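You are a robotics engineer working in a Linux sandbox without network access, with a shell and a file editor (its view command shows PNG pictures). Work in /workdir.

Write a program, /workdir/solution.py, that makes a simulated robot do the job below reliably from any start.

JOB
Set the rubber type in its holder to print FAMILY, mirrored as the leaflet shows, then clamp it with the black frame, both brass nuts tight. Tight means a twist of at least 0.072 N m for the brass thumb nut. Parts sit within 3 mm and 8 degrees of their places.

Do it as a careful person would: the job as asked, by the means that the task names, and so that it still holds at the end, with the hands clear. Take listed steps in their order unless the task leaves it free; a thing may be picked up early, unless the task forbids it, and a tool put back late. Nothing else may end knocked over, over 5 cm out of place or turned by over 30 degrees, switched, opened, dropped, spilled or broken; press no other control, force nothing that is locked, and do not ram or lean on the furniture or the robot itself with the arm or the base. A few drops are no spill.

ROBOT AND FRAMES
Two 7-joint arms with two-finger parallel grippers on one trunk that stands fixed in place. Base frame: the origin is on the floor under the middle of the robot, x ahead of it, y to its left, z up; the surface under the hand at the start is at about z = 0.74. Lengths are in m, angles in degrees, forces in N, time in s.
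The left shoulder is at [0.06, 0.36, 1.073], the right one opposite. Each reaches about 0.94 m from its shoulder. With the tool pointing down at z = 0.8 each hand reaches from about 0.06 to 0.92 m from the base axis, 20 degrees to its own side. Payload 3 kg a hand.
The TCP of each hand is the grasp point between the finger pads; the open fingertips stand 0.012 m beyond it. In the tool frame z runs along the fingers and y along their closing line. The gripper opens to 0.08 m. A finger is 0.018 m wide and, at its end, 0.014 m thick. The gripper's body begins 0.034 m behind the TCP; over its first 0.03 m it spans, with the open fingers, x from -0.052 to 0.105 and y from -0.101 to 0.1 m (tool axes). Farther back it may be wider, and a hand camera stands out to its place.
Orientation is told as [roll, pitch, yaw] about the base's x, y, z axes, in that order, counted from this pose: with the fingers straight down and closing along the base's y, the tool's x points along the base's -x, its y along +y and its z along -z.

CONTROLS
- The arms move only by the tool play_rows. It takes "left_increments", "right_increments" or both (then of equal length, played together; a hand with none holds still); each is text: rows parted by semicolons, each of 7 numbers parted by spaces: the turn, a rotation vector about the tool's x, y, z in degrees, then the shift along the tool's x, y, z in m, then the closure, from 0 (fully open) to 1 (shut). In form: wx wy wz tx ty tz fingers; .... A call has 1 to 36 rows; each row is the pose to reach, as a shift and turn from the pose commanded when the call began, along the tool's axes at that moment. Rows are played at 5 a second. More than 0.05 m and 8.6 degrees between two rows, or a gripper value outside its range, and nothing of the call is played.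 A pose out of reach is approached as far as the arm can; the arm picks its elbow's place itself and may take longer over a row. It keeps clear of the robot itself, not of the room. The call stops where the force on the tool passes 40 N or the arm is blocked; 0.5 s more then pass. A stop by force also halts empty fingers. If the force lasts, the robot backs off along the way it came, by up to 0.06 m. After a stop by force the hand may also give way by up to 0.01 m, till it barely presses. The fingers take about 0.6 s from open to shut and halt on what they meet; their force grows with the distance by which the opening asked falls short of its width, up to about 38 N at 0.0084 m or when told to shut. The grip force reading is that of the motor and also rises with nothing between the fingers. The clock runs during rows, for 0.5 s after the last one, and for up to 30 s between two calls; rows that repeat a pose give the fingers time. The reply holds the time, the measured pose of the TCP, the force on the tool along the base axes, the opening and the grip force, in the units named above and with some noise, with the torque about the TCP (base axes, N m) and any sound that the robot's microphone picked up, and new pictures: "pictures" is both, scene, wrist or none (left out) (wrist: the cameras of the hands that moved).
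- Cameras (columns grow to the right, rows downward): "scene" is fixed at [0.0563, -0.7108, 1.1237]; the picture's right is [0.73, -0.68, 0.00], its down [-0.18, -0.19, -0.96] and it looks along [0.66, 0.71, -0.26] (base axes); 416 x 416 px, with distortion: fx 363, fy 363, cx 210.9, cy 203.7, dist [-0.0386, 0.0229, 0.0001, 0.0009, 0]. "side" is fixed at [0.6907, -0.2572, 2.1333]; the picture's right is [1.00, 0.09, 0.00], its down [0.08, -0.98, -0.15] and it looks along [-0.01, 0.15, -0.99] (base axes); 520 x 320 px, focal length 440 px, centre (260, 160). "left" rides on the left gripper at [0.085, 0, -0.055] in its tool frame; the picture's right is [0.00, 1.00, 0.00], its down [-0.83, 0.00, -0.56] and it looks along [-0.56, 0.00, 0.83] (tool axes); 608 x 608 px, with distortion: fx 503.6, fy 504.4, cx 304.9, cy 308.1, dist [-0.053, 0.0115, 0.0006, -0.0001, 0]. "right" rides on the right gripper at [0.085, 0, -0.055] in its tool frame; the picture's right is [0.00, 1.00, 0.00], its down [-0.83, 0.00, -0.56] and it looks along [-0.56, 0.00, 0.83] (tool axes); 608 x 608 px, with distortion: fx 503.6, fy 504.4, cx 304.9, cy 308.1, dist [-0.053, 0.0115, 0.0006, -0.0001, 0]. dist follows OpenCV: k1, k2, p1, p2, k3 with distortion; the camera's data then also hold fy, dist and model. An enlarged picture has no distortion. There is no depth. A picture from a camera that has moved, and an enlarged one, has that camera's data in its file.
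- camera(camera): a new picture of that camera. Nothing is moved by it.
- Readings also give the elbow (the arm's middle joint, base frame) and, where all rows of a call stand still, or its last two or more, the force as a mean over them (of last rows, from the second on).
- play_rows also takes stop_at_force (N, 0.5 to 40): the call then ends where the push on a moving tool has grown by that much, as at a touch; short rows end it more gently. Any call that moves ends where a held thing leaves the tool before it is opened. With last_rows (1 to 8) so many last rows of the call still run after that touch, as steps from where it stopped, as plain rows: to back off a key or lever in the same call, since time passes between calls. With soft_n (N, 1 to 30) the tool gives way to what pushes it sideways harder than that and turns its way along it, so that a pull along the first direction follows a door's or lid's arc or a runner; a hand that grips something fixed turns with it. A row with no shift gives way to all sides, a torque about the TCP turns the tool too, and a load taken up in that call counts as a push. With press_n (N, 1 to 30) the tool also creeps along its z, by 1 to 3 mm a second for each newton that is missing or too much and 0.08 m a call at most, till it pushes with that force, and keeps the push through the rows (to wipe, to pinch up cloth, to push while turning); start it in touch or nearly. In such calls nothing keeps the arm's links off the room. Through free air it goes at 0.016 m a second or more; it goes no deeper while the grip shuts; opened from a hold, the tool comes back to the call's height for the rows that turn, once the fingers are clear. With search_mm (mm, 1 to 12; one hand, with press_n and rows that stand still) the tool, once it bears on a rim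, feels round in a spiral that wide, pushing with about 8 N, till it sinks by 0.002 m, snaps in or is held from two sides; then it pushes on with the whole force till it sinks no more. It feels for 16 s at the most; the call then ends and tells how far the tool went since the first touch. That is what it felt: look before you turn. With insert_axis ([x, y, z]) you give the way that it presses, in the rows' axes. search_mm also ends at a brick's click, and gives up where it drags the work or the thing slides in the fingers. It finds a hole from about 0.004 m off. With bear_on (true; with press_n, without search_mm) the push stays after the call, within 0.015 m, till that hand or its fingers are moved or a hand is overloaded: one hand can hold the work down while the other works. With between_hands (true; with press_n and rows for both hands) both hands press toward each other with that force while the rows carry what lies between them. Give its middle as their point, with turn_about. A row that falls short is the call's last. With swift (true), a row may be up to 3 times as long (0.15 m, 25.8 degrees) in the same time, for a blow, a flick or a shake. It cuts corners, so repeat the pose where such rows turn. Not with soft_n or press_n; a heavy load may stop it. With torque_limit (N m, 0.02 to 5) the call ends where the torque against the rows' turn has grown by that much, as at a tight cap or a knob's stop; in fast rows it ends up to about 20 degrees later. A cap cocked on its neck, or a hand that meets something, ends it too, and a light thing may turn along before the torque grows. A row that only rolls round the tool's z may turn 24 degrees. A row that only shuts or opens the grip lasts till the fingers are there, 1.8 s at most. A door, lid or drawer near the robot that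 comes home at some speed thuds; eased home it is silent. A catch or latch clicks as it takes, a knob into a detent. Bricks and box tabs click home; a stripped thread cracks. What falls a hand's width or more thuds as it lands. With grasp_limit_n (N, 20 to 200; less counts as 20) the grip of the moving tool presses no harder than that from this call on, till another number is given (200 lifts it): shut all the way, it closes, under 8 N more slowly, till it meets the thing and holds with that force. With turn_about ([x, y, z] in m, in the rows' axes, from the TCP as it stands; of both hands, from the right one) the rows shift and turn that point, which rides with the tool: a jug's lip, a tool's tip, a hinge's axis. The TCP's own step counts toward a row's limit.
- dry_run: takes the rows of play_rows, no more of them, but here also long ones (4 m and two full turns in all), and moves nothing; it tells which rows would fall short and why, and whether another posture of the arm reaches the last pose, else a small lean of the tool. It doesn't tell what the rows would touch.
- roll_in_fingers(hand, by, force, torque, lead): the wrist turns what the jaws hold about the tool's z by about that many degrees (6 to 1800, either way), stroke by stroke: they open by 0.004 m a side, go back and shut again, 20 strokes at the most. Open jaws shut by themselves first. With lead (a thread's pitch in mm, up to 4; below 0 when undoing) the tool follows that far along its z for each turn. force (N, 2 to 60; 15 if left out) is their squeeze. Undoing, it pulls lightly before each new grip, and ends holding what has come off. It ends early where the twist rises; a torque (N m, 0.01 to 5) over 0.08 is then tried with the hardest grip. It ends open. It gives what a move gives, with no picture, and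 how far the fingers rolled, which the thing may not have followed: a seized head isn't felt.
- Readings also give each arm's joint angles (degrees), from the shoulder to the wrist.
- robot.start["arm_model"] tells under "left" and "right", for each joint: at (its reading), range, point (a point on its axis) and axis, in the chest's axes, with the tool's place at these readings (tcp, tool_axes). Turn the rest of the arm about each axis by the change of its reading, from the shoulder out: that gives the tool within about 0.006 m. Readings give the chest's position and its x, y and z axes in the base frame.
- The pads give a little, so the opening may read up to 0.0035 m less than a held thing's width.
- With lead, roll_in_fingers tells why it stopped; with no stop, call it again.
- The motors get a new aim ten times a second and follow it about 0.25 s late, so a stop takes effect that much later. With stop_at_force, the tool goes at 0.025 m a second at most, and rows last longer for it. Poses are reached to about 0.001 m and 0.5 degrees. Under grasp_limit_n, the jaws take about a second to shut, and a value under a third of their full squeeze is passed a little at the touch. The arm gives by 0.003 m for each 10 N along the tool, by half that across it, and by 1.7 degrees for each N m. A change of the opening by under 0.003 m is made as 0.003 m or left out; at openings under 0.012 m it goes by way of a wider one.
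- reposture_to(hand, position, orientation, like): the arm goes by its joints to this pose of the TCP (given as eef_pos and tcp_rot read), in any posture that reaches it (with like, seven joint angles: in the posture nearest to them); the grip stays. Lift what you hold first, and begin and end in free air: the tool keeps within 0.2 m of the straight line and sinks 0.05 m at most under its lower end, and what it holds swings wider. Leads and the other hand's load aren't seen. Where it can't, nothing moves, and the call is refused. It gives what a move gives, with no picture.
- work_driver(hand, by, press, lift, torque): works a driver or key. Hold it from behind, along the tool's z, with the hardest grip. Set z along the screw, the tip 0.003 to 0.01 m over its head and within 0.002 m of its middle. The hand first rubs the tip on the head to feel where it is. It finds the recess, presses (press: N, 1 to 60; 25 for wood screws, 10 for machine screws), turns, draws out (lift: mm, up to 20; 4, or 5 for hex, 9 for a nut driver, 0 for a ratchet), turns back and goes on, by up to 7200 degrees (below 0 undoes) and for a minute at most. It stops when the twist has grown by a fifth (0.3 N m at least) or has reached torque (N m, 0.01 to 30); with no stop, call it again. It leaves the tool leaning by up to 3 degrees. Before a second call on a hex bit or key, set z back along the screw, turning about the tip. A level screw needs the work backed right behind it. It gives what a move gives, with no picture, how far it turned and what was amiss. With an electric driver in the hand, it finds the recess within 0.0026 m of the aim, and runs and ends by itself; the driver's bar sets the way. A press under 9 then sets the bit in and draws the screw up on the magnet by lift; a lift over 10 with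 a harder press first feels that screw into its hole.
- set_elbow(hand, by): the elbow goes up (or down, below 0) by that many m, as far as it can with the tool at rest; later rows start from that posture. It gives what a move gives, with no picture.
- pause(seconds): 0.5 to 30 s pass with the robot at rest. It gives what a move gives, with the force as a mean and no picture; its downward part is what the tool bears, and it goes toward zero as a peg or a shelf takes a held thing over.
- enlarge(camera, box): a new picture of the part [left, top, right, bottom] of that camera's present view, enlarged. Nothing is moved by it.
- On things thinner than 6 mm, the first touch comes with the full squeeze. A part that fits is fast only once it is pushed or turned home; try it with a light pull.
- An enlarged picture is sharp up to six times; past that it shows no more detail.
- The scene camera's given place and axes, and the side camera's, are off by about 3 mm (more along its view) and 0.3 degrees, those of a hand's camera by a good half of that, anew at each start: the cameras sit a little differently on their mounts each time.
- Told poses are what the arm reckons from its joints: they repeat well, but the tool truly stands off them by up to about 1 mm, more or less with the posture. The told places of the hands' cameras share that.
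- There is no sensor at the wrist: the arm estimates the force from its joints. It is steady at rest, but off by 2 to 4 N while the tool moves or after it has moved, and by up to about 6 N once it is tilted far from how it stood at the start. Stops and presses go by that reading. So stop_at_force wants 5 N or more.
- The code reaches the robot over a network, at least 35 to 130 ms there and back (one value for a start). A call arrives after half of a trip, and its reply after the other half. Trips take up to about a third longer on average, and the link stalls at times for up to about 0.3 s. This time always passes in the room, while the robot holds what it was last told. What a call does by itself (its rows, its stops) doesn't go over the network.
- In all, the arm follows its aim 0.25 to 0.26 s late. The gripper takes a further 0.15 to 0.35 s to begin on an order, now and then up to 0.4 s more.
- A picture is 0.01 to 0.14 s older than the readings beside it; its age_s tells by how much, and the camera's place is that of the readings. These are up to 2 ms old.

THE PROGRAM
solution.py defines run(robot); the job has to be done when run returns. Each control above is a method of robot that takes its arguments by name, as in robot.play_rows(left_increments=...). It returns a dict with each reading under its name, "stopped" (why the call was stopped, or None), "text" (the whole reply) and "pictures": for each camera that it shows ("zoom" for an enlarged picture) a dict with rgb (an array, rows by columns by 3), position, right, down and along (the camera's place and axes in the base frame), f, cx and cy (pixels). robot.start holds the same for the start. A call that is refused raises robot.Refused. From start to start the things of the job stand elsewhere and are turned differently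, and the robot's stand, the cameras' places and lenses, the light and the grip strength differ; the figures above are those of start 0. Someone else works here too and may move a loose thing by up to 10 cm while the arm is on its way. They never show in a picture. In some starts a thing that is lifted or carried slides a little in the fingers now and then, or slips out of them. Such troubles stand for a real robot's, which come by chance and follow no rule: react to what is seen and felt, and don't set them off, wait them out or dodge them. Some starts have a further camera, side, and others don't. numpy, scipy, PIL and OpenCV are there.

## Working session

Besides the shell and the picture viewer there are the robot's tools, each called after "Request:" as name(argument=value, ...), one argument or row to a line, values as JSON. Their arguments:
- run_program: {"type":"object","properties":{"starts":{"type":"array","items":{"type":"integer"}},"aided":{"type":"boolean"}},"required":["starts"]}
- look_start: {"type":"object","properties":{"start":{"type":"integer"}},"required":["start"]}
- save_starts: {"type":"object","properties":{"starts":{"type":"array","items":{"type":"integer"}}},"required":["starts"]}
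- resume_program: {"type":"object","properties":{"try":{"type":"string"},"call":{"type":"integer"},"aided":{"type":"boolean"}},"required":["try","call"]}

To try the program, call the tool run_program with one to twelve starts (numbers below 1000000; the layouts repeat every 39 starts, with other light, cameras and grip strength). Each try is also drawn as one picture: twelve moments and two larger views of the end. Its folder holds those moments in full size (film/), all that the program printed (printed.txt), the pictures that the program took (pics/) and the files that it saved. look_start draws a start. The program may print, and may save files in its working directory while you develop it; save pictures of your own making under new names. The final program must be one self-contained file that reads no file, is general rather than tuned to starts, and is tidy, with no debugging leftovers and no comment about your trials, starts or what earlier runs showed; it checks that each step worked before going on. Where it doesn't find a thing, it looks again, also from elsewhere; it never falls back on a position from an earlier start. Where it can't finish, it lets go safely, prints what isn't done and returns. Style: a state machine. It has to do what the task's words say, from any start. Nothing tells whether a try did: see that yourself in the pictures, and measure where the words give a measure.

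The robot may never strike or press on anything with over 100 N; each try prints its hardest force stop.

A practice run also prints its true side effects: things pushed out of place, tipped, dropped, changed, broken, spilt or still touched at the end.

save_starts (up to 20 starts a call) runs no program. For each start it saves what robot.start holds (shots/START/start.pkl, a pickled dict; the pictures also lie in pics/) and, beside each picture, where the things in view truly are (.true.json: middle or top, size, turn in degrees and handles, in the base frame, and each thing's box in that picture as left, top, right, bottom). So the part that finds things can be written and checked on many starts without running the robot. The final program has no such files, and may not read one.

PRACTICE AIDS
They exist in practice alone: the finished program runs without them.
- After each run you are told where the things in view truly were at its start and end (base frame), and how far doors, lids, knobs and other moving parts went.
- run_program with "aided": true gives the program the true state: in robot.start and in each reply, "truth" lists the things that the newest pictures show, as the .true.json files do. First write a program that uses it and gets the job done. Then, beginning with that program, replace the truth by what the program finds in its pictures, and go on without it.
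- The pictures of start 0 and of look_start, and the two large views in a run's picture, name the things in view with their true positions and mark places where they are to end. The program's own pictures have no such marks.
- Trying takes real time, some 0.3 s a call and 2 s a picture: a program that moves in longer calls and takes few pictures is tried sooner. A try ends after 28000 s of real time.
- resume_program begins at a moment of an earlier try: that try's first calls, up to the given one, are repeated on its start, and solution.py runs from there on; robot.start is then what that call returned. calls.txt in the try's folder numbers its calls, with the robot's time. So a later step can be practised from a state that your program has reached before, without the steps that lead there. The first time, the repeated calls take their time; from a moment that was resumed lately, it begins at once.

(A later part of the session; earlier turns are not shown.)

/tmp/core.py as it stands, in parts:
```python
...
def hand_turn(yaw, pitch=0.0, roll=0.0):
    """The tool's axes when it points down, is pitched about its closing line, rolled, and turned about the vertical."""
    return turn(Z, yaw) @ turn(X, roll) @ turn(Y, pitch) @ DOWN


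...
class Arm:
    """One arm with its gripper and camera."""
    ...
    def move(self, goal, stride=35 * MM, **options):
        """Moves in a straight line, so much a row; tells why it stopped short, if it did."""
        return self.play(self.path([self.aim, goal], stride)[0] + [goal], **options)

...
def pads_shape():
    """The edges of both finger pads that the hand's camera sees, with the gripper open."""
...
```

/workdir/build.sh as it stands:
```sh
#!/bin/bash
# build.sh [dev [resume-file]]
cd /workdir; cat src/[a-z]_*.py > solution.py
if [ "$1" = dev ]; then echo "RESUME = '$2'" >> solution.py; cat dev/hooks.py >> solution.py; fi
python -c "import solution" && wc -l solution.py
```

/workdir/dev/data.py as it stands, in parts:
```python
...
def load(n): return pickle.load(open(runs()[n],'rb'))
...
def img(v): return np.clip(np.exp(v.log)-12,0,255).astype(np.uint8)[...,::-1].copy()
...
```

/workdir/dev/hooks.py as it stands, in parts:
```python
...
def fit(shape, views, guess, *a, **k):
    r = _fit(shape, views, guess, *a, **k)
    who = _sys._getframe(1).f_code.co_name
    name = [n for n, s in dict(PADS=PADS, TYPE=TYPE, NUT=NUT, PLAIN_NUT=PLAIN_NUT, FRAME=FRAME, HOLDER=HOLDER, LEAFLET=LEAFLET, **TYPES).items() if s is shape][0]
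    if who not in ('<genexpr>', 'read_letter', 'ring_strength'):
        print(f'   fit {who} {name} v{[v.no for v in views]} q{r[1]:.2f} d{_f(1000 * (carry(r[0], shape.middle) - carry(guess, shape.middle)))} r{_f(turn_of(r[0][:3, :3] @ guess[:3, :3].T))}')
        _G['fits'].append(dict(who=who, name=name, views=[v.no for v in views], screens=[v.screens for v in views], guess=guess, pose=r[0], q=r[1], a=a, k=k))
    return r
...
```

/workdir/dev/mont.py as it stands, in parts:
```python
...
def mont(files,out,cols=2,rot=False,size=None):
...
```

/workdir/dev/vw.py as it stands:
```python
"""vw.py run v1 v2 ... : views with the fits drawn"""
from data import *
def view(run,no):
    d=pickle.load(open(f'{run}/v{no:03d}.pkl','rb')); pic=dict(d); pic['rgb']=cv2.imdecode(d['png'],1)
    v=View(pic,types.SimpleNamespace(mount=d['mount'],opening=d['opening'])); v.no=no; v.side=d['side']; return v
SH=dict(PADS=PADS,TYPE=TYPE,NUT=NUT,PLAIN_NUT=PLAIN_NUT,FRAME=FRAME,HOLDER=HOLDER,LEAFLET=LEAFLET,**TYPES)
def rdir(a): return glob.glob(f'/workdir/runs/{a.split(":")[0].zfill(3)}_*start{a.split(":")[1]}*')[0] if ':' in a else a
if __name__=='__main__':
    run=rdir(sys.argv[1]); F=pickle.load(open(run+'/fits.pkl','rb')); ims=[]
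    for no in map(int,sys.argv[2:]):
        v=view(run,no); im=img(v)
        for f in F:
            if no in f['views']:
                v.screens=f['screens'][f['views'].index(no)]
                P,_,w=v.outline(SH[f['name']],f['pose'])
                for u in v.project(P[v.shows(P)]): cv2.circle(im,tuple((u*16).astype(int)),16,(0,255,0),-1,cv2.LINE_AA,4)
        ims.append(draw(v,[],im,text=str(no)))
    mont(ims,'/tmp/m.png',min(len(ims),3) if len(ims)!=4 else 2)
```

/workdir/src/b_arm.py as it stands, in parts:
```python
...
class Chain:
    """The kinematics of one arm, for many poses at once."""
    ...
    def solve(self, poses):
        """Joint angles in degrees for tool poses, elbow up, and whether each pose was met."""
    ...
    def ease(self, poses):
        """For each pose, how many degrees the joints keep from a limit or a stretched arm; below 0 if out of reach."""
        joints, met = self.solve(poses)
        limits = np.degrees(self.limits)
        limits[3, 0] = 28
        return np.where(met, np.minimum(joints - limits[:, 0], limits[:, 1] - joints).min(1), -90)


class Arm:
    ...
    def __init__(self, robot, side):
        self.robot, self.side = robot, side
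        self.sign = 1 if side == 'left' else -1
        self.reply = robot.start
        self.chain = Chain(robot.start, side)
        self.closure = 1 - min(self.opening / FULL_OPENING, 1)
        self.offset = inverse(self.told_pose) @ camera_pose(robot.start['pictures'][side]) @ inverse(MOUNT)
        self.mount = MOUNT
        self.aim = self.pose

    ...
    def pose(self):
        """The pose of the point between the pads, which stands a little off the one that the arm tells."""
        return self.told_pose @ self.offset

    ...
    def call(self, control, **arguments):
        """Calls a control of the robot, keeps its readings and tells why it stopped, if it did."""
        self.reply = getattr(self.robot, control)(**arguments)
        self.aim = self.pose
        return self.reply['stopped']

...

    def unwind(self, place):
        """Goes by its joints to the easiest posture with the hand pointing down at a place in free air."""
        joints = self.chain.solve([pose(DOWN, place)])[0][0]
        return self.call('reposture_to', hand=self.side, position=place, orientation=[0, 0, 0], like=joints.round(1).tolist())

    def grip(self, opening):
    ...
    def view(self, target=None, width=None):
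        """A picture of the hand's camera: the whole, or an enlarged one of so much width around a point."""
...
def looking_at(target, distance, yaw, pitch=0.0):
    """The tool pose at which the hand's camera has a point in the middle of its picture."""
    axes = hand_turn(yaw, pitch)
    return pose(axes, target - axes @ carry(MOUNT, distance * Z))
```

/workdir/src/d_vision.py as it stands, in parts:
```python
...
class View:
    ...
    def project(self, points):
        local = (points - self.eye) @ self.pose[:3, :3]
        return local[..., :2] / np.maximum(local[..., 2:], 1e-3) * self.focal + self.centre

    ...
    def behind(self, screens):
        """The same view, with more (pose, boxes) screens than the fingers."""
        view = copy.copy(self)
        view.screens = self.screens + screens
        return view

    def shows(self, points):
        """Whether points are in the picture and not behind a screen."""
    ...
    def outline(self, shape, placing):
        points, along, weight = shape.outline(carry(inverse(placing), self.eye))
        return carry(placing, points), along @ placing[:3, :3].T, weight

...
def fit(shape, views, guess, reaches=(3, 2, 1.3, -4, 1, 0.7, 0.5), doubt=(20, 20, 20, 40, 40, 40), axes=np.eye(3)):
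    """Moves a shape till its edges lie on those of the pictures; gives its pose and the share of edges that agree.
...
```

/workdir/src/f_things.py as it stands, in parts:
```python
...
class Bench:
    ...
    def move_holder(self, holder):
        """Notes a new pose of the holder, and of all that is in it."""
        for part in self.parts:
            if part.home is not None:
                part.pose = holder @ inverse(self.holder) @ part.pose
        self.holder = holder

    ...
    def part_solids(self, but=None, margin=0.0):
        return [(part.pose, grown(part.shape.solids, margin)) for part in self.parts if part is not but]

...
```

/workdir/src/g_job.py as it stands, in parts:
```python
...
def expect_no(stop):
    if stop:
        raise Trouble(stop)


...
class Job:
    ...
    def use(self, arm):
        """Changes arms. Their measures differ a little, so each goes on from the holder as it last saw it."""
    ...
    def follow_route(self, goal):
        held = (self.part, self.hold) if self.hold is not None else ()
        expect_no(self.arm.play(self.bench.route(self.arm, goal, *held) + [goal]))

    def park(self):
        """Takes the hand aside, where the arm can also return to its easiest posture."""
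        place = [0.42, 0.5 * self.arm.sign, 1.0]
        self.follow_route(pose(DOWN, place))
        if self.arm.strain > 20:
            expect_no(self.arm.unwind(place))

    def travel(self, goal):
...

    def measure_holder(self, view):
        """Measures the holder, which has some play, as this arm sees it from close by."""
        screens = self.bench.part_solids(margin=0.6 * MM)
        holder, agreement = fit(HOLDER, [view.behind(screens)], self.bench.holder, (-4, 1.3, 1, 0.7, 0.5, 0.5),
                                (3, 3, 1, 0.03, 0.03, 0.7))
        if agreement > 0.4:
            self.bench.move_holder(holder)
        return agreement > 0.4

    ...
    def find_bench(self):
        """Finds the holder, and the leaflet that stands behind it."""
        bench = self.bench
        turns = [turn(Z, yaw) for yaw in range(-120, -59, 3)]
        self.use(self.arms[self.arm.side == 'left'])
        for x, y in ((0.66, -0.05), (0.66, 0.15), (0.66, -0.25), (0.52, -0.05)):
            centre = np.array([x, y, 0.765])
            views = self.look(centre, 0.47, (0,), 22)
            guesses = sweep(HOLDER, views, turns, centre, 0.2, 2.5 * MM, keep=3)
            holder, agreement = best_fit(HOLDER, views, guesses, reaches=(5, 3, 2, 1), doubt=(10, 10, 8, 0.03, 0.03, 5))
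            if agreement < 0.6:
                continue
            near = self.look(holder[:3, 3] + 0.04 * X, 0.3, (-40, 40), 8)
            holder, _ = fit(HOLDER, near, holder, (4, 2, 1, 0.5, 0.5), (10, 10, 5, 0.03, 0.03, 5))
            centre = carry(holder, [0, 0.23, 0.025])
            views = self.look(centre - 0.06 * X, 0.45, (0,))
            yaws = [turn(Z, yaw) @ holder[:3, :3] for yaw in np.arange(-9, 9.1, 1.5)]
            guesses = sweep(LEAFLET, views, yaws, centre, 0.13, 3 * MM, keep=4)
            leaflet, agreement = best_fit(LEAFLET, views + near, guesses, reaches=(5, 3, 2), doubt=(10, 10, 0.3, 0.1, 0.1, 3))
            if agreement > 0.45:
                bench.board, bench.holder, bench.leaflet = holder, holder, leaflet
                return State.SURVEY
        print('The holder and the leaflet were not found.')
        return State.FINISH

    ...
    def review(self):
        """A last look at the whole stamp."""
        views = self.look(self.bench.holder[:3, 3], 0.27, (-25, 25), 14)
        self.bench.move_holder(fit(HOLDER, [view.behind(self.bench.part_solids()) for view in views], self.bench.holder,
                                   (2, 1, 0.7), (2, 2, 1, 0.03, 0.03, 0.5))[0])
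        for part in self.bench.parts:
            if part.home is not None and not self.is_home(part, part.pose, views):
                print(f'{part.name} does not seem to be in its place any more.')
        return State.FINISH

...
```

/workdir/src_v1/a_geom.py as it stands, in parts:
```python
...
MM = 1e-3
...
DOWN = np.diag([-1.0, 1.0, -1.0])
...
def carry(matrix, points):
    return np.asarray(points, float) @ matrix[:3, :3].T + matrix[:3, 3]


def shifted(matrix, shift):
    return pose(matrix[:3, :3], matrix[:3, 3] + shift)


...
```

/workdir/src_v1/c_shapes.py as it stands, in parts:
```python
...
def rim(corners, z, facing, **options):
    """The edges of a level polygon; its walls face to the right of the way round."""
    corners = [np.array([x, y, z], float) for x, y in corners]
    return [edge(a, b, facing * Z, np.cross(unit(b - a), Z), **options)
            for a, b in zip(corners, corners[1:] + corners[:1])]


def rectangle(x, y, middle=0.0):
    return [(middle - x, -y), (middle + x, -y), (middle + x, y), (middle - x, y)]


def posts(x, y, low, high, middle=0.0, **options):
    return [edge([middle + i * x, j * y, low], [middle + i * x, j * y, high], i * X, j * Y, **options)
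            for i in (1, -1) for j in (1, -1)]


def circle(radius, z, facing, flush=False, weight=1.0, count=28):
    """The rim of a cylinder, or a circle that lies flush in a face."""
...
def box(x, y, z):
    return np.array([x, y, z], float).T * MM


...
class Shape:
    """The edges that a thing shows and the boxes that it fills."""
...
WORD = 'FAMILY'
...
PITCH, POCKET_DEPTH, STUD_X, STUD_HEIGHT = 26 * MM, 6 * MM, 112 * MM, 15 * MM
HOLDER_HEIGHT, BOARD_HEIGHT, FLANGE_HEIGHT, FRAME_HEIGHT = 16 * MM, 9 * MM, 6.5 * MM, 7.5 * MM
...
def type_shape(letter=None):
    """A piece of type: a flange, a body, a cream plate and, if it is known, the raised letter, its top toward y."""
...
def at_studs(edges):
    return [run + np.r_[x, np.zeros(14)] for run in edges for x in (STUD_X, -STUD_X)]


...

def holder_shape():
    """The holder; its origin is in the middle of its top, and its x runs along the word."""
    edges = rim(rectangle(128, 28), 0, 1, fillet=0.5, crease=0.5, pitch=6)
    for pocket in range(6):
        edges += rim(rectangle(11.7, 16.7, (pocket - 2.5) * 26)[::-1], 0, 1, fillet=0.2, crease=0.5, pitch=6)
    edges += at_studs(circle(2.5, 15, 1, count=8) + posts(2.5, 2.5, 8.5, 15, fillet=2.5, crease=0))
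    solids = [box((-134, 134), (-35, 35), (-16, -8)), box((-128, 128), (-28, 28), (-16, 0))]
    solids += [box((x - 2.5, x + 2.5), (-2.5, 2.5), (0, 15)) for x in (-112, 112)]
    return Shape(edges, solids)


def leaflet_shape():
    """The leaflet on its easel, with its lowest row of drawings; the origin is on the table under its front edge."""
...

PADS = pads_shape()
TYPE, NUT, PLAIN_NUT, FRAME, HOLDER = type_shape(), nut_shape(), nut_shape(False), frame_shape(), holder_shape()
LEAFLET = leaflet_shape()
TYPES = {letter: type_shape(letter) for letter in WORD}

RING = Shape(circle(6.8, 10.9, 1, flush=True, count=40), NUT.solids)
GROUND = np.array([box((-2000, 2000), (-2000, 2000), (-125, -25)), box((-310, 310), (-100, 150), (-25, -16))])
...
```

View /tmp/m.png

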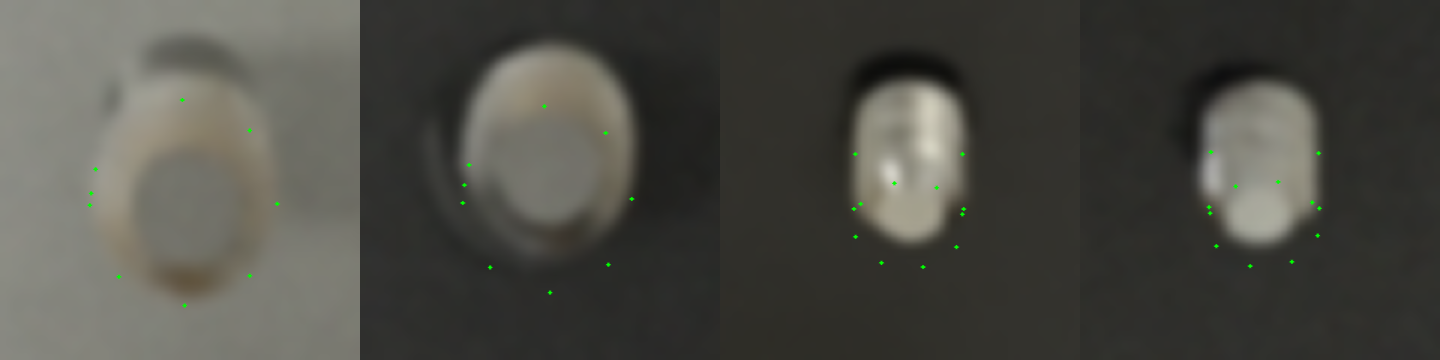

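```bash
cd /workdir && cat > dev/ed.py <<'E'
def sub(path, old, new, count=1):
    path='/workdir/'+path
    s = open(path).read(); assert old in s, (path, old); open(path, 'w').write(s.replace(old, new, count))
a='src/a_geom.py'; b='src/b_arm.py'; c='src/c_shapes.py'; d='src/d_vision.py'; e='src/e_parts.py'; f='src/f_things.py'; g='src/g_job.py'; h='dev/hooks.py'
E
cd dev && python - <<'E'
from ed import *
sub(c, '''def holder_shape():
    """The holder; its origin is in the middle of its top, and its x runs along the word."""
    edges = rim(rectangle(128, 28), 0, 1, fillet=0.5, crease=0.5, pitch=6)
    for pocket in range(6):
        edges += rim(rectangle(11.7, 16.7, (pocket - 2.5) * 26)[::-1], 0, 1, fillet=0.2, crease=0.5, pitch=6)
    edges += at_studs(circle(2.5, 15, 1, count=8) + posts(2.5, 2.5, 8.5, 15, fillet=2.5, crease=0))
    solids = [box((-134, 134), (-35, 35), (-16, -8)), box((-128, 128), (-28, 28), (-16, 0))]
    solids += [box((x - 2.5, x + 2.5), (-2.5, 2.5), (0, 15)) for x in (-112, 112)]
    return Shape(edges, solids)
''', '''def holder_shape(frame=None):
    """The holder, open or under its frame; the origin is in the middle of its top, and x runs along the word."""
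    edges = rim(rectangle(128, 28), 0, 1, fillet=0.5, crease=0.5, pitch=6)
    edges += at_studs(circle(1.5, 15, 1, flush=True, count=10) + posts(2.5, 2.5, 8.5, 14, fillet=2.5, crease=0, pitch=1))
    solids = [box((-134, 134), (-35, 35), (-16, -8)), box((-128, 128), (-28, 28), (-16, 0))]
    solids += [box((x - 2.5, x + 2.5), (-2.5, 2.5), (0, 15)) for x in (-112, 112)]
    if frame:
        rise = FLANGE_HEIGHT - POCKET_DEPTH
        return Shape(edges + [frame.edges + np.r_[rise * Z, np.zeros(12)]], solids, frame.cores + rise * Z)
    for pocket in range(6):
        edges += rim(rectangle(11.7, 16.7, (pocket - 2.5) * 26)[::-1], 0, 1, fillet=0.2, crease=0.5, pitch=6)
    return Shape(edges, solids)
''')
sub(c, "LEAFLET = leaflet_shape()\nTYPES = {letter: type_shape(letter) for letter in WORD}\n\n", "CLAMPED, LEAFLET = holder_shape(FRAME), leaflet_shape()\nTYPES = {letter: type_shape(letter) for letter in WORD}\n")
sub(g, '''    def measure_holder(self, view):
        """Measures the holder, which has some play, as this arm sees it from close by."""
        screens = self.bench.part_solids(margin=0.6 * MM)
        holder, agreement = fit(HOLDER, [view.behind(screens)], self.bench.holder, (-4, 1.3, 1, 0.7, 0.5, 0.5),
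                                (3, 3, 1, 0.03, 0.03, 0.7))
''', '''    def measure_holder(self, *views):
        """Measures the holder, which has some play, as this arm sees it from close by; tells whether it could."""
        frame = next((part for part in self.bench.parts if isinstance(part, Frame) and part.home), None)
        screens = self.bench.part_solids(frame, 0.6 * MM)
        holder, agreement = fit(CLAMPED if frame else HOLDER, [view.behind(screens) for view in views], self.bench.holder,
                                (-4, 1.3, 1, 0.7, 0.5, 0.5), (3, 3, 1, 0.03, 0.03, 0.7))
''')
sub(g, '''        self.bench.move_holder(fit(HOLDER, [view.behind(self.bench.part_solids()) for view in views], self.bench.holder,
                                   (2, 1, 0.7), (2, 2, 1, 0.03, 0.03, 0.5))[0])
''', '''        self.measure_holder(*views)
''')
sub(h, "HOLDER=HOLDER,", "HOLDER=HOLDER, CLAMPED=CLAMPED,")
sub('dev/vw.py', "HOLDER=HOLDER,", "HOLDER=HOLDER,CLAMPED=CLAMPED,")
sub(g, '''        place = [0.42, 0.5 * self.arm.sign, 1.0]
        self.follow_route(pose(DOWN, place))
        if self.arm.strain > 20:
            expect_no(self.arm.unwind(place))
''', '''        self.follow_route(self.arm.rest)
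        if self.arm.strain > 20:
            expect_no(self.arm.unwind())
''')
sub(b, '''    def unwind(self, place):
        """Goes by its joints to the easiest posture with the hand pointing down at a place in free air."""
        joints = self.chain.solve([pose(DOWN, place)])[0][0]
        return self.call('reposture_to', hand=self.side, position=place, orientation=[0, 0, 0], like=joints.round(1).tolist())
''', '''    def unwind(self):
        """Goes by its joints to the easiest posture at its place of rest; tells why it stopped short, if it did."""
        return self.call('reposture_to', hand=self.side, position=self.rest[:3, 3].tolist(), orientation=[0, 0, 0],
                         like=self.chain.solve([self.rest])[0][0].tolist())
''')
sub(b, '''        self.reply = robot.start
''', '''        self.rest = pose(DOWN, [0.58, 0.64 * self.sign, 0.93])
        self.reply = robot.start
''')
sub(b, '''        limits[3, 0] = 28
''', '''        limits[[1, 3], 0] = -25, 28
''')
sub(g, '''        self.use(self.arms[self.arm.side == 'left'])
''', '''        self.arms.sort(key=lambda arm: arm.sign)
        for arm in self.arms:
            expect_no(arm.unwind())
''')
E
cat > stud.py <<'E'
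from vw import *
run=rdir('16:2'); F=pickle.load(open(run+'/fits.pkl','rb')); ims=[]
for f in F:
    if f['name']!='HOLDER' or f['views'][0]<66: continue
    no=f['views'][0]; v=view(run,no); sc=f['screens'][0]; v.screens=[s for s in sc if len(s[1])!=4]
    out=[]
    for dx in ((0,0),(2,2),(-2,2),(2,-2)):
        T,q=fit(CLAMPED,[v],shifted(f['guess'],np.r_[dx,0]*MM),(-4,1.3,1,.7,.5,.5),(3,3,1,.03,.03,.7))
        st=[carry(T,[x,0,0.012]) for x in (-.112,.112)]; st=[s for s in st if v.shows(s[None])[0]][0]; out.append(st*1000)
    print(no,v.side,round(q,2),np.round(out[0],1),np.ptp(out,axis=0).round(1))
    if no in (66,68,123,73):
        u=v.project(st).astype(int); im=img(v)[u[1]-30:u[1]+30,u[0]-30:u[0]+30]; im=cv2.resize(im,None,fx=6,fy=6,interpolation=cv2.INTER_CUBIC)
        P,_,w=v.outline(CLAMPED,T)
        for p in v.project(P): cv2.circle(im,tuple((((p-u+30+.5)*6-.5)*16).astype(int)),24,(0,255,0),-1,cv2.LINE_AA,4)
        ims.append(im)
mont(ims,'/tmp/m.png',4)
st=pickle.load(open('/workdir/shots/0/start.pkl','rb'))
for side,s in (('left',1),('right',-1)):
    ch=Chain(st,side); P=[pose(DOWN,[.58,.64*s,.93]),pose(DOWN,[.58,.36*s,.9]),looking_at(np.array([.66,-.05,.765]),.47,0,22),looking_at(np.array([.665,.17,.765]),.42,35,14),looking_at(np.array([.47,.28,.765]),.4,30,14),looking_at(np.array([.78,-.05,.79]),.45,0,0)]
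    print(side,ch.solve(P)[0].round(0),[p[:3,3].round(2) for p in P])
E
python stud.py
```

```text
66 left 0.64 [616.1 142.9 777.8] [0.  2.7 0. ]
68 right 0.78 [611.8 -81.7 777.3] [0. 0. 0.]
73 left 0.61 [615.5 143.5 776.9] [0.  0.  0.1]
78 left 0.62 [615.2 143.8 776.8] [0.1 0.  0.1]
83 left 0.62 [615.2 143.3 776.7] [0.  0.1 0.1]
88 left 0.6 [615.2 143.4 776.8] [0.  0.  0.1]
93 left 0.61 [615.3 143.4 776.7] [0.  0.  0.1]
98 left 0.64 [615.4 143.7 776.7] [0.  0.1 0.1]
103 left 0.64 [615.3 143.5 776.8] [0.2 0.9 0.6]
108 left 0.64 [615.3 143.5 776.8] [0.  0.  0.1]
113 left 0.61 [615.2 142.9 777.1] [0.1 0.8 0.1]
118 left 0.65 [615.2 143.5 776.7] [0.1 0.7 0.2]
123 left 0.66 [615.5 143.4 776.9] [0.  0.1 0. ]
left [[-28.  17.  -1. 118.   0.  45. -28.]
 [  0.  11.  -0. 133.   0.  36.  -0.]
 [ 32.  59.   2.  28.  13. 125.  38.]
 [ 19.  12.   0. 100.  12.  77.  51.]
 [ 13. -25.   0. 144.  10.  72.  39.]
 [ 36.  25.   1.  79.  -0.  76.  37.]] [array([0.58, 0.64, 0.93]), array([0.58, 0.36, 0.9 ]), array([ 0.62, -0.05,  1.14]), array([0.6 , 0.13, 1.09]), array([0.41, 0.25, 1.07]), array([ 0.61, -0.05,  1.11])]
right [[-28.  17.  -1. 118.   0.  45. -28.]
 [  0.  11.  -0. 133.   0.  36.  -0.]
 [ 25.  32.   0.  60.  10. 107.  27.]
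 [ 41.  62.   1.  28.   1. 115.   7.]
 [ 57.  40.   1.  59.   6.  93.  28.]
 [ 29.  14.   0.  95.  -0.  71.  29.]] [array([ 0.58, -0.64,  0.93]), array([ 0.58, -0.36,  0.9 ]), array([ 0.62, -0.05,  1.14]), array([0.6 , 0.13, 1.09]), array([0.41, 0.25, 1.07]), array([ 0.61, -0.05,  1.11])]
```

View /tmp/m.png

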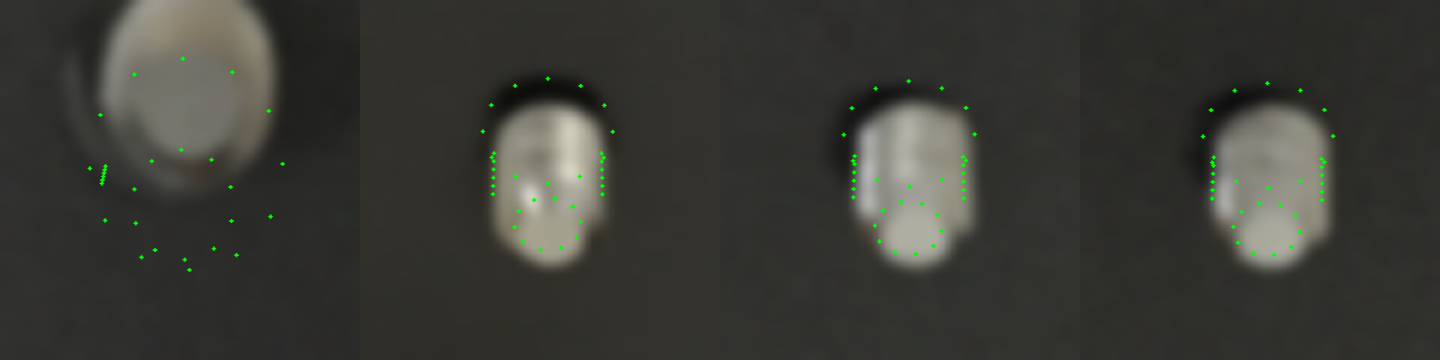

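```bash
cd /workdir/dev && python - <<'E'
from ed import *
sub(c, '''    edges += at_studs(circle(1.5, 15, 1, flush=True, count=10) + posts(2.5, 2.5, 8.5, 14, fillet=2.5, crease=0, pitch=1))
    solids = [box((-134, 134), (-35, 35), (-16, -8)), box((-128, 128), (-28, 28), (-16, 0))]
    solids += [box((x - 2.5, x + 2.5), (-2.5, 2.5), (0, 15)) for x in (-112, 112)]
''', '''    edges.append(STUDS.edges)
    solids = [box((-134, 134), (-35, 35), (-16, -8)), box((-128, 128), (-28, 28), (-16, 0)), *STUDS.solids]
''')
sub(c, '''def holder_shape(''', '''def studs_shape():
    """What shows of the holder's studs over the frame: their sides and their chamfered tips."""
    edges = circle(1.5, 15, 1, flush=True, count=12) + posts(2.5, 2.5, 8.5, 14, fillet=2.5, crease=0, pitch=1)
    return Shape(at_studs(edges), [box((x - 2.5, x + 2.5), (-2.5, 2.5), (0, 15)) for x in (-112, 112)])


def holder_shape(''')
sub(c, "PADS = pads_shape()\n", "PADS, STUDS = pads_shape(), studs_shape()\n")
sub(g, '''        holder, agreement = fit(CLAMPED if frame else HOLDER, [view.behind(screens) for view in views], self.bench.holder,
                                (-4, 1.3, 1, 0.7, 0.5, 0.5), (3, 3, 1, 0.03, 0.03, 0.7))
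''', '''        views = [view.behind(screens) for view in views]
        holder, agreement = fit(CLAMPED if frame else HOLDER, views, self.bench.holder, (-4, 1.3, 1, 0.7, 0.5, 0.5),
                                (3, 3, 1, 0.03, 0.03, 0.7))
        if frame:
            holder = fit(STUDS, views, holder, (1, 0.7, 0.5), (0.7, 0.7, 0.05, 0.01, 0.01, 0.01))[0]
''')
sub(h, "CLAMPED=CLAMPED,", "CLAMPED=CLAMPED, STUDS=STUDS,")
sub('dev/vw.py', "CLAMPED=CLAMPED,", "CLAMPED=CLAMPED,STUDS=STUDS,")
sub('dev/stud.py', "        st=[carry", "        T,q2=fit(STUDS,[v],T,(1,.7,.5),(.7,.7,.05,.01,.01,.01))\n        st=[carry")
sub('dev/stud.py', "round(q,2),", "round(q,2),round(q2,2),")
E
python stud.py | head -13; cd ..; sed -n '208,211p;246,249p' runs/016_start2/calls.txt; ./build.sh dev /workdir/runs/016_start2/s247.pkl
```

```text
66 left 0.65 0.46 [616.2 143.3 777.8] [0.7 3.2 2.1]
68 right 0.77 0.9 [612.3 -81.3 777.3] [0. 0. 0.]
73 left 0.6 0.9 [616.2 143.4 777. ] [0.  0.  0.1]
78 left 0.62 0.91 [615.8 143.8 776.9] [0.7 0.4 1. ]
83 left 0.61 0.9 [615.9 143.2 776.7] [0.1 0.  0.1]
88 left 0.6 0.9 [615.9 143.3 776.8] [0.1 0.  0.1]
93 left 0.6 0.91 [616.  143.3 776.8] [0.2 0.1 0.2]
98 left 0.64 0.94 [616.1 143.4 776.8] [0. 0. 0.]
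103 left 0.6 0.91 [615.8 143.5 777.2] [0.6 0.4 1. ]
108 left 0.63 0.91 [616.  143.3 776.8] [0.1 0.  0.1]
113 left 0.65 0.7 [615.8 143.4 777.2] [0.2 0.3 0.3]
118 left 0.62 0.87 [615.9 143.4 776.7] [0.1 0.1 0.1]
123 left 0.63 0.92 [616.1 143.2 776.9] [0. 0. 0.]
208 444.4 s play_rows
209 444.5 s camera
210 448.8 s play_rows
211 451.5 s reposture_to
246 530.5 s play_rows
247 530.5 s camera
248 534.8 s play_rows
249 538.5 s play_rows
1622 solution.py
```

Request:
resume_program(
  try="016_start2",
  call=247,
)

```text
start 2: the program ran to its end; ended at 939 s after 42 calls; force stops 0; side effects: none; picture: runs/017_start2/film.png
truly, at the start (base frame, m): rubber type f middle [0.784, 0.164, 0.756], turned -166.0 degrees; rubber type a middle [0.593, -0.236, 0.765], turned -171.0 degrees; rubber type m middle [0.62, 0.317, 0.765], turned -115.0 degrees; rubber type i middle [0.788, -0.135, 0.756], turned 133.0 degrees; rubber type l middle [0.752, 0.358, 0.756], turned 61.0 degrees; rubber type y middle [0.697, -0.143, 0.765], turned 41.0 degrees; black clamp frame middle [0.705, 0.146, 0.753], turned 98.0 degrees; brass thumb nut middle [0.619, 0.205, 0.754], turned 32.0 degrees; brass thumb nut middle [0.714, -0.227, 0.754], turned 24.0 degrees; metal type holder middle [0.615, 0.03, 0.764], turned -90.0 degrees; rubber type board middle [0.64, 0.03, 0.748], turned -90.0 degrees; word stamp leaflet middle [0.917, 0.077, 0.873], turned -90.0 degrees; foam sticker p middle [0.668, -0.473, 0.754], turned -90.0 degrees; foam sticker r middle [0.746, -0.473, 0.754], turned -90.0 degrees; foam sticker f middle [0.59, -0.473, 0.754], turned -90.0 degrees; foam sticker c middle [0.668, -0.539, 0.754], turned -90.0 degrees
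truly, at the end (base frame, m): rubber type f middle [0.614, -0.035, 0.774], turned -90.0 degrees; rubber type a middle [0.614, -0.01, 0.774], turned -90.0 degrees; rubber type m middle [0.614, 0.017, 0.774], turned -90.0 degrees; rubber type i middle [0.613, 0.043, 0.774], turned -90.0 degrees; rubber type l middle [0.614, 0.069, 0.774], turned -90.0 degrees; rubber type y middle [0.614, 0.095, 0.774], turned -90.0 degrees; black clamp frame middle [0.614, 0.029, 0.769], turned 90.0 degrees; brass thumb nut middle [0.614, 0.142, 0.778], turned 51.0 degrees; brass thumb nut middle [0.614, -0.082, 0.778], turned 135.0 degrees; foam sticker o middle [0.59, -0.605, 0.754], turned -90.0 degrees; foam sticker n middle [0.668, -0.605, 0.754], turned -90.0 degrees; red foam heart middle [0.587, -0.539, 0.754], turned -90.0 degrees; foam sticker c middle [0.668, -0.539, 0.754], turned -90.0 degrees; foam sticker f middle [0.59, -0.473, 0.754], turned -90.0 degrees; blue foam flower middle [0.746, -0.605, 0.755], turned -90.0 degrees; foam sticker p middle [0.668, -0.473, 0.754], turned -90.0 degrees
, -1.8]
== bring t747 call272 cpu3
   fit measure_hold NUT v[71] q0.92 d[1.9,-1.2,-1.1] r[0.8,1.6,0.]
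  hold True nut [-2.4,0.1,14.3] up [-0.03,0.002,-1.] open 0.0208
   fit measure_holder CLAMPED v[71] q0.64 d[-0.6,-0.3,-0.2] r[0.,0.,0.3]
   fit measure_holder STUDS v[71] q0.90 d[0.6,0.,0.] r[0.,0.,0.]
== seat t750 call274 cpu3
   feel False err[0.1,0.5,-0.3] rot[-0.04,-0.01,0.11] F[-0.8, -2.6, -1.8]
   feel False err[0.4,0.,-0.2] rot[-0.04,-0.01,0.11] F[-1.2, -1.3, -1.7]
   feel False err[0.1,0.1,0.2] rot[-0.04,-0.01,0.11] F[-1.6, -0.8, -1.5]
   feel True err[0.8,-0.3,4.1] rot[-0.04,-0.01,0.11] F[-2.0, 0.6, -2.4]
   call play_rows search -> stopped in row 5 (left hand): it sank and bears again, or is held from two sides; the commanded pose is now the measured one  [0.6126,0.1428,0.7912] open 0.0199 F [0.0, -1.4, -1.5] T [0.07, -0.09, 0.02]
== screw t762 call279 cpu3
   call roll_in_fingers  -> None 1120.0 [0.6131,0.1427,0.7894] open 0.032 F [-1.5, -1.0, -1.8] T [0.01, -0.01, 0.17]
   call roll_in_fingers  -> None 900.0 [0.6131,0.143,0.7881] open 0.032 F [-0.6, -0.7, -0.6] T [-0.01, 0.01, 0.16]
   call roll_in_fingers  -> the twist at the wrist rose to the torque asked for 150.0 [0.6129,0.1421,0.7877] open 0.032 F [-0.9, -0.6, -2.6] T [-0.05, -0.06, 0.02]
== confirm t924 call283 cpu3
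   fit measure_holder CLAMPED v[72] q0.54 d[-0.7,-0.5,-0.5] r[0.,0.,0.2]
   fit measure_holder STUDS v[72] q0.00 d[0.,0.,0.] r[0.,0.,0.]
   fit is_home NUT v[72] q0.88 d[0.2,0.9,-0.4] r[0.3,2.4,-0.4]
nut is in its place.
== choose t924 call284 cpu3
== review t924 call284 cpu3
   fit measure_holder CLAMPED v[73, 74] q0.73 d[-0.1,-0.1,-0.5] r[0.,0.,0.1]
   fit measure_holder STUDS v[73, 74] q0.00 d[0.,0.,0.] r[0.,0.,0.]
   fit is_home FRAME v[73, 74] q0.86 d[0.,0.,-0.2] r[-0.2,0.9,-0.1]
   fit is_home M v[73, 74] q0.67 d[-0.3,0.6,1.5] r[1.7,-0.1,-0.5]
   fit is_home L v[73, 74] q0.68 d[0.,1.2,1.7] r[1.5,-0.4,1.1]
   fit is_home Y v[73, 74] q0.67 d[0.3,1.1,0.8] r[0.4,-0.6,-0.1]
   fit is_home A v[73, 74] q0.70 d[1.,0.6,2.] r[-2.2,-1.8,-0.8]
A does not seem to be in its place any more.
   fit is_home NUT v[73, 74] q0.82 d[0.3,0.3,-0.3] r[-1.9,-3.1,-0.2]
   fit is_home NUT v[73, 74] q0.82 d[0.9,0.6,-0.3] r[1.6,-2.6,0.2]
   fit is_home F v[73, 74] q0.63 d[1.,-1.2,0.3] r[-0.6,-1.4,-0.7]
   fit is_home I v[73, 74] q0.69 d[1.,1.6,2.6] r[-1.3,-4.5,-0.2]
I does not seem to be in its place any more.
== finish t934 call288 cpu4
The type is set and clamped.
end t 939.4 views 74 troubles 0
```

```bash
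cd /workdir; head -24 runs/017_start2/printed.txt | cut -c1-230; cd dev; python vw.py 17:2 73 74
```

```text
== pick t530 call247 cpu1
  grasp nut [0.7133,-0.2268,0.7548] tilt0 yaw-4 -> right c0.3 [0.7133,-0.2268,0.7628] y-79 p0 r0 w31
   fit pick NUT v[67] q0.94 d[-1.,0.8,0.] r[0.,0.,-0.1]
   feel False err[-0.1,-0.1,-0.2] rot[0.1,-0.01,0.13] F[0.4, -1.6, -1.3]
   feel False err[0.6,-0.1,0.4] rot[0.1,-0.01,0.13] F[1.2, -1.8, -0.2]
== bring t546 call254 cpu2
   posture right [0.6154,-0.0813,0.8322] y29 p-0 r0 [-1.,36.,29.,110.,-26.,40.,14.] ik [26.,32.,0.,111.,0.,37.,-3.] elbow [0.3061, -0.3239, 1.2849]
   fit measure_hold NUT v[68] q0.95 d[0.3,0.2,-0.5] r[-0.9,1.3,0.]
  hold True nut [-0.3,0.,14.4] up [-0.025,0.003,-1.] open 0.0206
   fit measure_holder CLAMPED v[68] q0.79 d[-2.7,0.,0.1] r[0.,0.,-0.1]
   fit measure_holder STUDS v[68] q0.89 d[0.4,0.4,0.] r[0.,0.,0.]
== seat t550 call256 cpu2
   feel False err[0.,0.3,0.1] rot[-0.09,0.11,-0.24] F[-0.1, -0.6, -0.7]
   feel False err[0.,0.4,-0.2] rot[-0.09,0.11,-0.24] F[-1.2, -1.7, -0.8]
   feel False err[0.,0.1,0.] rot[-0.14,0.2,-0.24] F[-1.6, -2.2, -0.9]
   feel False err[0.4,0.,2.] rot[-0.04,0.02,-0.44] F[0.9, -2.3, 2.7]
== screw t556 call260 cpu2
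   call roll_in_fingers  -> None 851.0 [0.6143,-0.0808,0.7887] open 0.032 F [-0.3, -1.3, -0.8] T [0.32, -0.08, 0.02]
   call roll_in_fingers  -> None 900.0 [0.6146,-0.0807,0.7878] open 0.0319 F [0.5, -0.3, 0.0] T [0.27, 0.03, 0.06]
   call roll_in_fingers  -> the twist at the wrist rose to the torque asked for 403.0 [0.6136,-0.0837,0.7869] open 0.032 F [-0.7, -0.1, 0.1] T [0.04, -0.18, -0.03]
== confirm t732 call264 cpu2
   fit measure_holder CLAMPED v[69] q0.65 d[-0.2,-2.1,0.2] r[0.,0.,0.3]
   fit measure_holder STUDS v[69] q0.00 d[0.,0.,0.] r[0.,0.,0.]
   fit is_home NUT v[69] q0.95 d[0.,0.4,0.2] r[1.,-0.7,0.3]
```

View /tmp/m.png

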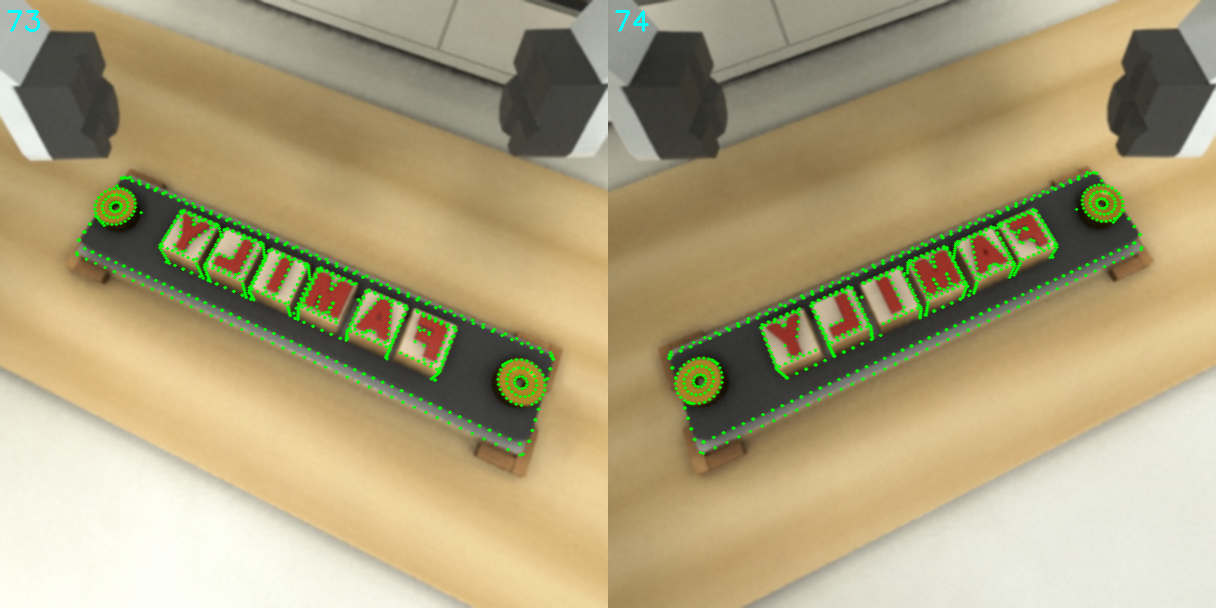

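View /workdir/runs/017_start2/film.png

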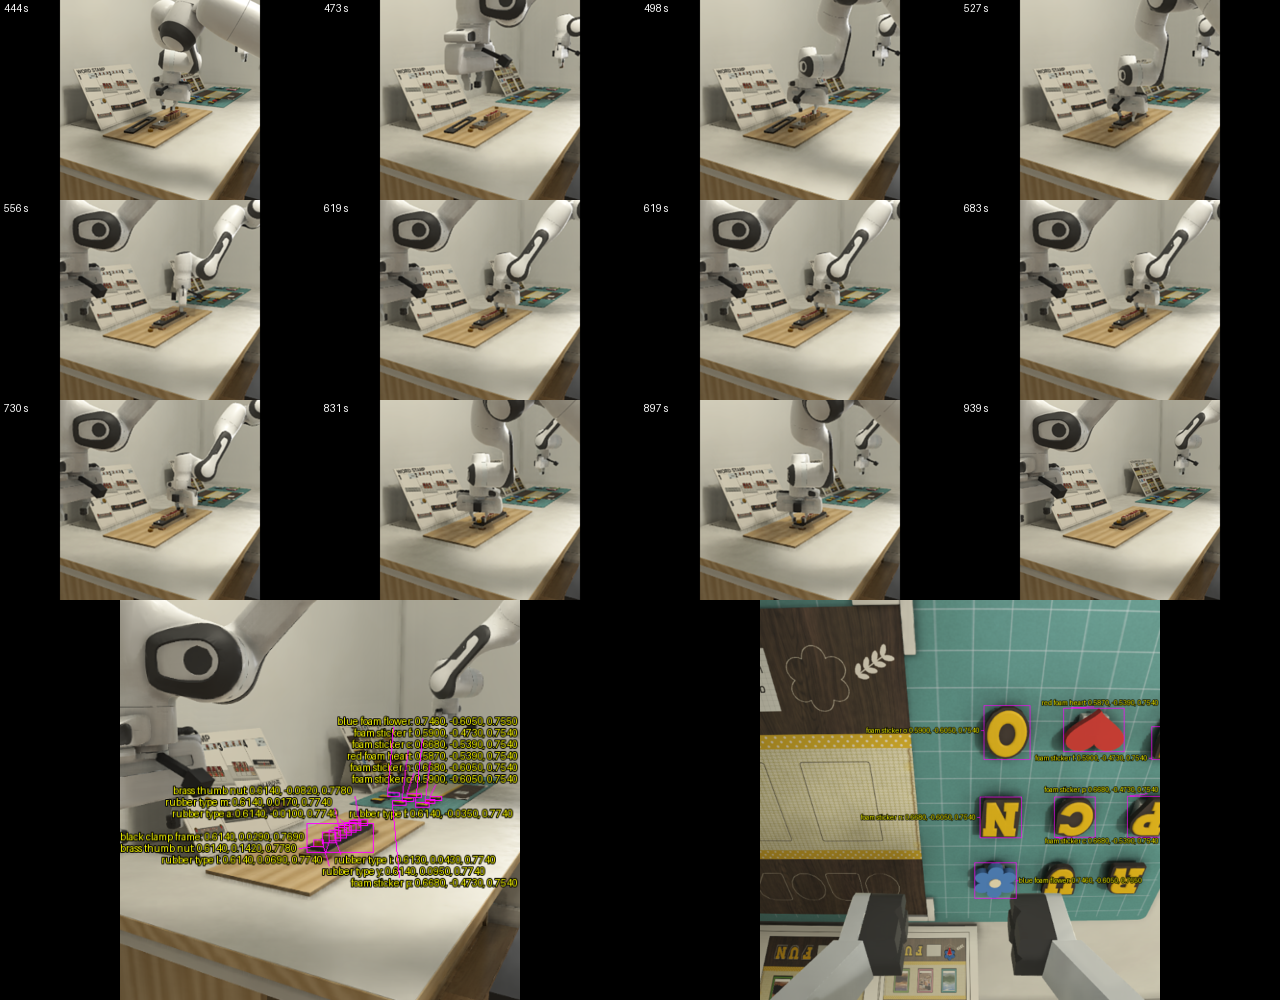

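```bash
cd /workdir && sed -n '279,284p' runs/017_start2/calls.txt; cat > solution.py <<'E'
def run(robot):
    def nut():
        r = robot.camera(camera='left')
        return [(t.get('middle'), t.get('turn', t.get('turned', t))) for t in r['truth'] if 'nut' in t['name']]
    print(nut())
    for t in (0.06, 0.072, 0.1, 0.1, 0.13, 0.16, 0.2, 0.25, 0.32, 0.45):
        r = robot.roll_in_fingers(hand='left', by=90, lead=0.8, torque=t)
        print(t, r['stopped'], r.get('fingers rolled'), r.get('sound'), r['left_eef_pos'], r['left_tcp_rot'], nut())
        if 'crack' in r['text']:
            print(r['text']); break
E
```

```text
279 761.7 s play_rows
280 830.9 s roll_in_fingers
281 896.6 s roll_in_fingers
282 922.1 s roll_in_fingers
283 923.7 s play_rows
284 923.8 s camera
```

Request:
resume_program(
  try="017_start2",
  call=282,
  aided=true,
)

```text
start 2: the program ran to its end; ended at 800 s after 21 calls; force stops 0; side effects: none; picture: runs/018_start2/film.png
truly, at the start (base frame, m): rubber type f middle [0.784, 0.164, 0.756], turned -166.0 degrees; rubber type a middle [0.593, -0.236, 0.765], turned -171.0 degrees; rubber type m middle [0.62, 0.317, 0.765], turned -115.0 degrees; rubber type i middle [0.788, -0.135, 0.756], turned 133.0 degrees; rubber type l middle [0.752, 0.358, 0.756], turned 61.0 degrees; rubber type y middle [0.697, -0.143, 0.765], turned 41.0 degrees; black clamp frame middle [0.705, 0.146, 0.753], turned 98.0 degrees; brass thumb nut middle [0.619, 0.205, 0.754], turned 32.0 degrees; brass thumb nut middle [0.714, -0.227, 0.754], turned 24.0 degrees; metal type holder middle [0.615, 0.03, 0.764], turned -90.0 degrees; rubber type board middle [0.64, 0.03, 0.748], turned -90.0 degrees; word stamp leaflet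 middle [0.917, 0.077, 0.873], turned -90.0 degrees; foam sticker p middle [0.668, -0.473, 0.754], turned -90.0 degrees; foam sticker r middle [0.746, -0.473, 0.754], turned -90.0 degrees; foam sticker f middle [0.59, -0.473, 0.754], turned -90.0 degrees; foam sticker c middle [0.668, -0.539, 0.754], turned -90.0 degrees
truly, at the end (base frame, m): rubber type f middle [0.615, -0.035, 0.774], turned -90.0 degrees; rubber type a middle [0.615, -0.01, 0.775], turned -90.0 degrees; rubber type m middle [0.615, 0.017, 0.775], turned -91.0 degrees; rubber type i middle [0.615, 0.043, 0.775], turned -90.0 degrees; rubber type l middle [0.615, 0.069, 0.775], turned -90.0 degrees; rubber type y middle [0.615, 0.095, 0.775], turned -90.0 degrees; black clamp frame middle [0.615, 0.029, 0.769], turned 90.0 degrees; brass thumb nut middle [0.619, 0.205, 0.754], turned 39.0 degrees; brass thumb nut middle [0.615, -0.082, 0.778], turned 135.0 degrees; metal type holder middle [0.615, 0.03, 0.764], turned -90.0 degrees; rubber type board middle [0.64, 0.03, 0.748], turned -90.0 degrees; foam sticker o middle [0.59, -0.605, 0.754], turned -90.0 degrees; foam sticker n middle [0.668, -0.605, 0.754], turned -90.0 degrees; red foam heart middle [0.587, -0.539, 0.754], turned -90.0 degrees; foam sticker c middle [0.668, -0.539, 0.754], turned -90.0 degrees; blue foam flower middle [0.746, -0.605, 0.755], turned -90.0 degrees
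0.011], 'yaw': 135.0, 'tilt': 0, 'foot_top_z': [0.773, 0.784]})]
0.13 the jaws are shut, and hold nothing 0.0 None [0.6124, 0.1441, 0.7922] [0.1, -1.7, -31.0] [(None, {'name': 'brass thumb nut', 'centre': [0.619, 0.205, 0.754], 'size': [0.022, 0.022, 0.011], 'yaw': 39.0, 'tilt': 0, 'foot_top_z': [0.749, 0.76]}), (None, {'name': 'brass thumb nut', 'centre': [0.615, -0.082, 0.778], 'size': [0.022, 0.022, 0.011], 'yaw': 135.0, 'tilt': 0, 'foot_top_z': [0.773, 0.784]})]
0.16 the jaws are shut, and hold nothing 0.0 None [0.6124, 0.1441, 0.7922] [0.1, -1.7, -31.0] [(None, {'name': 'brass thumb nut', 'centre': [0.619, 0.205, 0.754], 'size': [0.022, 0.022, 0.011], 'yaw': 39.0, 'tilt': 0, 'foot_top_z': [0.749, 0.76]}), (None, {'name': 'brass thumb nut', 'centre': [0.615, -0.082, 0.778], 'size': [0.022, 0.022, 0.011], 'yaw': 135.0, 'tilt': 0, 'foot_top_z': [0.773, 0.784]})]
0.2 the jaws are shut, and hold nothing 0.0 None [0.6124, 0.1441, 0.7922] [0.1, -1.7, -31.0] [(None, {'name': 'brass thumb nut', 'centre': [0.619, 0.205, 0.754], 'size': [0.022, 0.022, 0.011], 'yaw': 39.0, 'tilt': 0, 'foot_top_z': [0.749, 0.76]}), (None, {'name': 'brass thumb nut', 'centre': [0.615, -0.082, 0.778], 'size': [0.022, 0.022, 0.011], 'yaw': 135.0, 'tilt': 0, 'foot_top_z': [0.773, 0.784]})]
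0.25 the jaws are shut, and hold nothing 0.0 None [0.6124, 0.1441, 0.7922] [0.1, -1.7, -31.0] [(None, {'name': 'brass thumb nut', 'centre': [0.619, 0.205, 0.754], 'size': [0.022, 0.022, 0.011], 'yaw': 39.0, 'tilt': 0, 'foot_top_z': [0.749, 0.76]}), (None, {'name': 'brass thumb nut', 'centre': [0.615, -0.082, 0.778], 'size': [0.022, 0.022, 0.011], 'yaw': 135.0, 'tilt': 0, 'foot_top_z': [0.773, 0.784]})]
0.32 the jaws are shut, and hold nothing 0.0 None [0.6124, 0.1441, 0.7922] [0.1, -1.7, -31.0] [(None, {'name': 'brass thumb nut', 'centre': [0.619, 0.205, 0.754], 'size': [0.022, 0.022, 0.011], 'yaw': 39.0, 'tilt': 0, 'foot_top_z': [0.749, 0.76]}), (None, {'name': 'brass thumb nut', 'centre': [0.615, -0.082, 0.778], 'size': [0.022, 0.022, 0.011], 'yaw': 135.0, 'tilt': 0, 'foot_top_z': [0.773, 0.784]})]
0.45 the jaws are shut, and hold nothing 0.0 None [0.6124, 0.1441, 0.7922] [0.1, -1.7, -31.0] [(None, {'name': 'brass thumb nut', 'centre': [0.619, 0.205, 0.754], 'size': [0.022, 0.022, 0.011], 'yaw': 39.0, 'tilt': 0, 'foot_top_z': [0.749, 0.76]}), (None, {'name': 'brass thumb nut', 'centre': [0.615, -0.082, 0.778], 'size': [0.022, 0.022, 0.011], 'yaw': 135.0, 'tilt': 0, 'foot_top_z': [0.773, 0.784]})]
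```

```bash
cd /workdir && cat src/[a-z]_*.py > solution.py && cat >> solution.py <<'E'
def run(robot):
    import pickle
    saved = pickle.load(open('/workdir/runs/017_start2/s283.pkl', 'rb'))
    robot.start, now = saved['start'], robot.start
    L, R = Arm(robot, 'left'), Arm(robot, 'right')
    for a in (L, R):
        _, a.mount, a.offset, _ = [x for x in saved['arms'] if x[0] == a.side][0]
        a.reply = now; a.aim = a.pose; a.closure = 0.6
    L.move(shifted(L.pose, 0.1 * Z)); L.move(L.rest)
    R.move(pose(hand_turn(30), [0.614, -0.082, 0.86])); R.move(pose(hand_turn(30), [0.614, -0.082, 0.787]), 0.008)
    def nut():
        r = robot.camera(camera='right')
        return [(t['centre'], t['yaw']) for t in r['truth'] if 'nut' in t['name'] and t['centre'][1] < 0]
    print(nut())
    for t in (0.06, 0.072, 0.1, 0.1, 0.13, 0.16, 0.2, 0.25, 0.32, 0.45):
        r = robot.roll_in_fingers(hand='right', by=90, lead=0.8, torque=t)
        print(t, str(r['stopped'])[-25:], r.get('fingers rolled'), r.get('sound'), r['t'], r['right_eef_pos'], nut())
        if 'crack' in r['text']:
            print(r['text'][:300]); break
E
```

```text
(no output)
```

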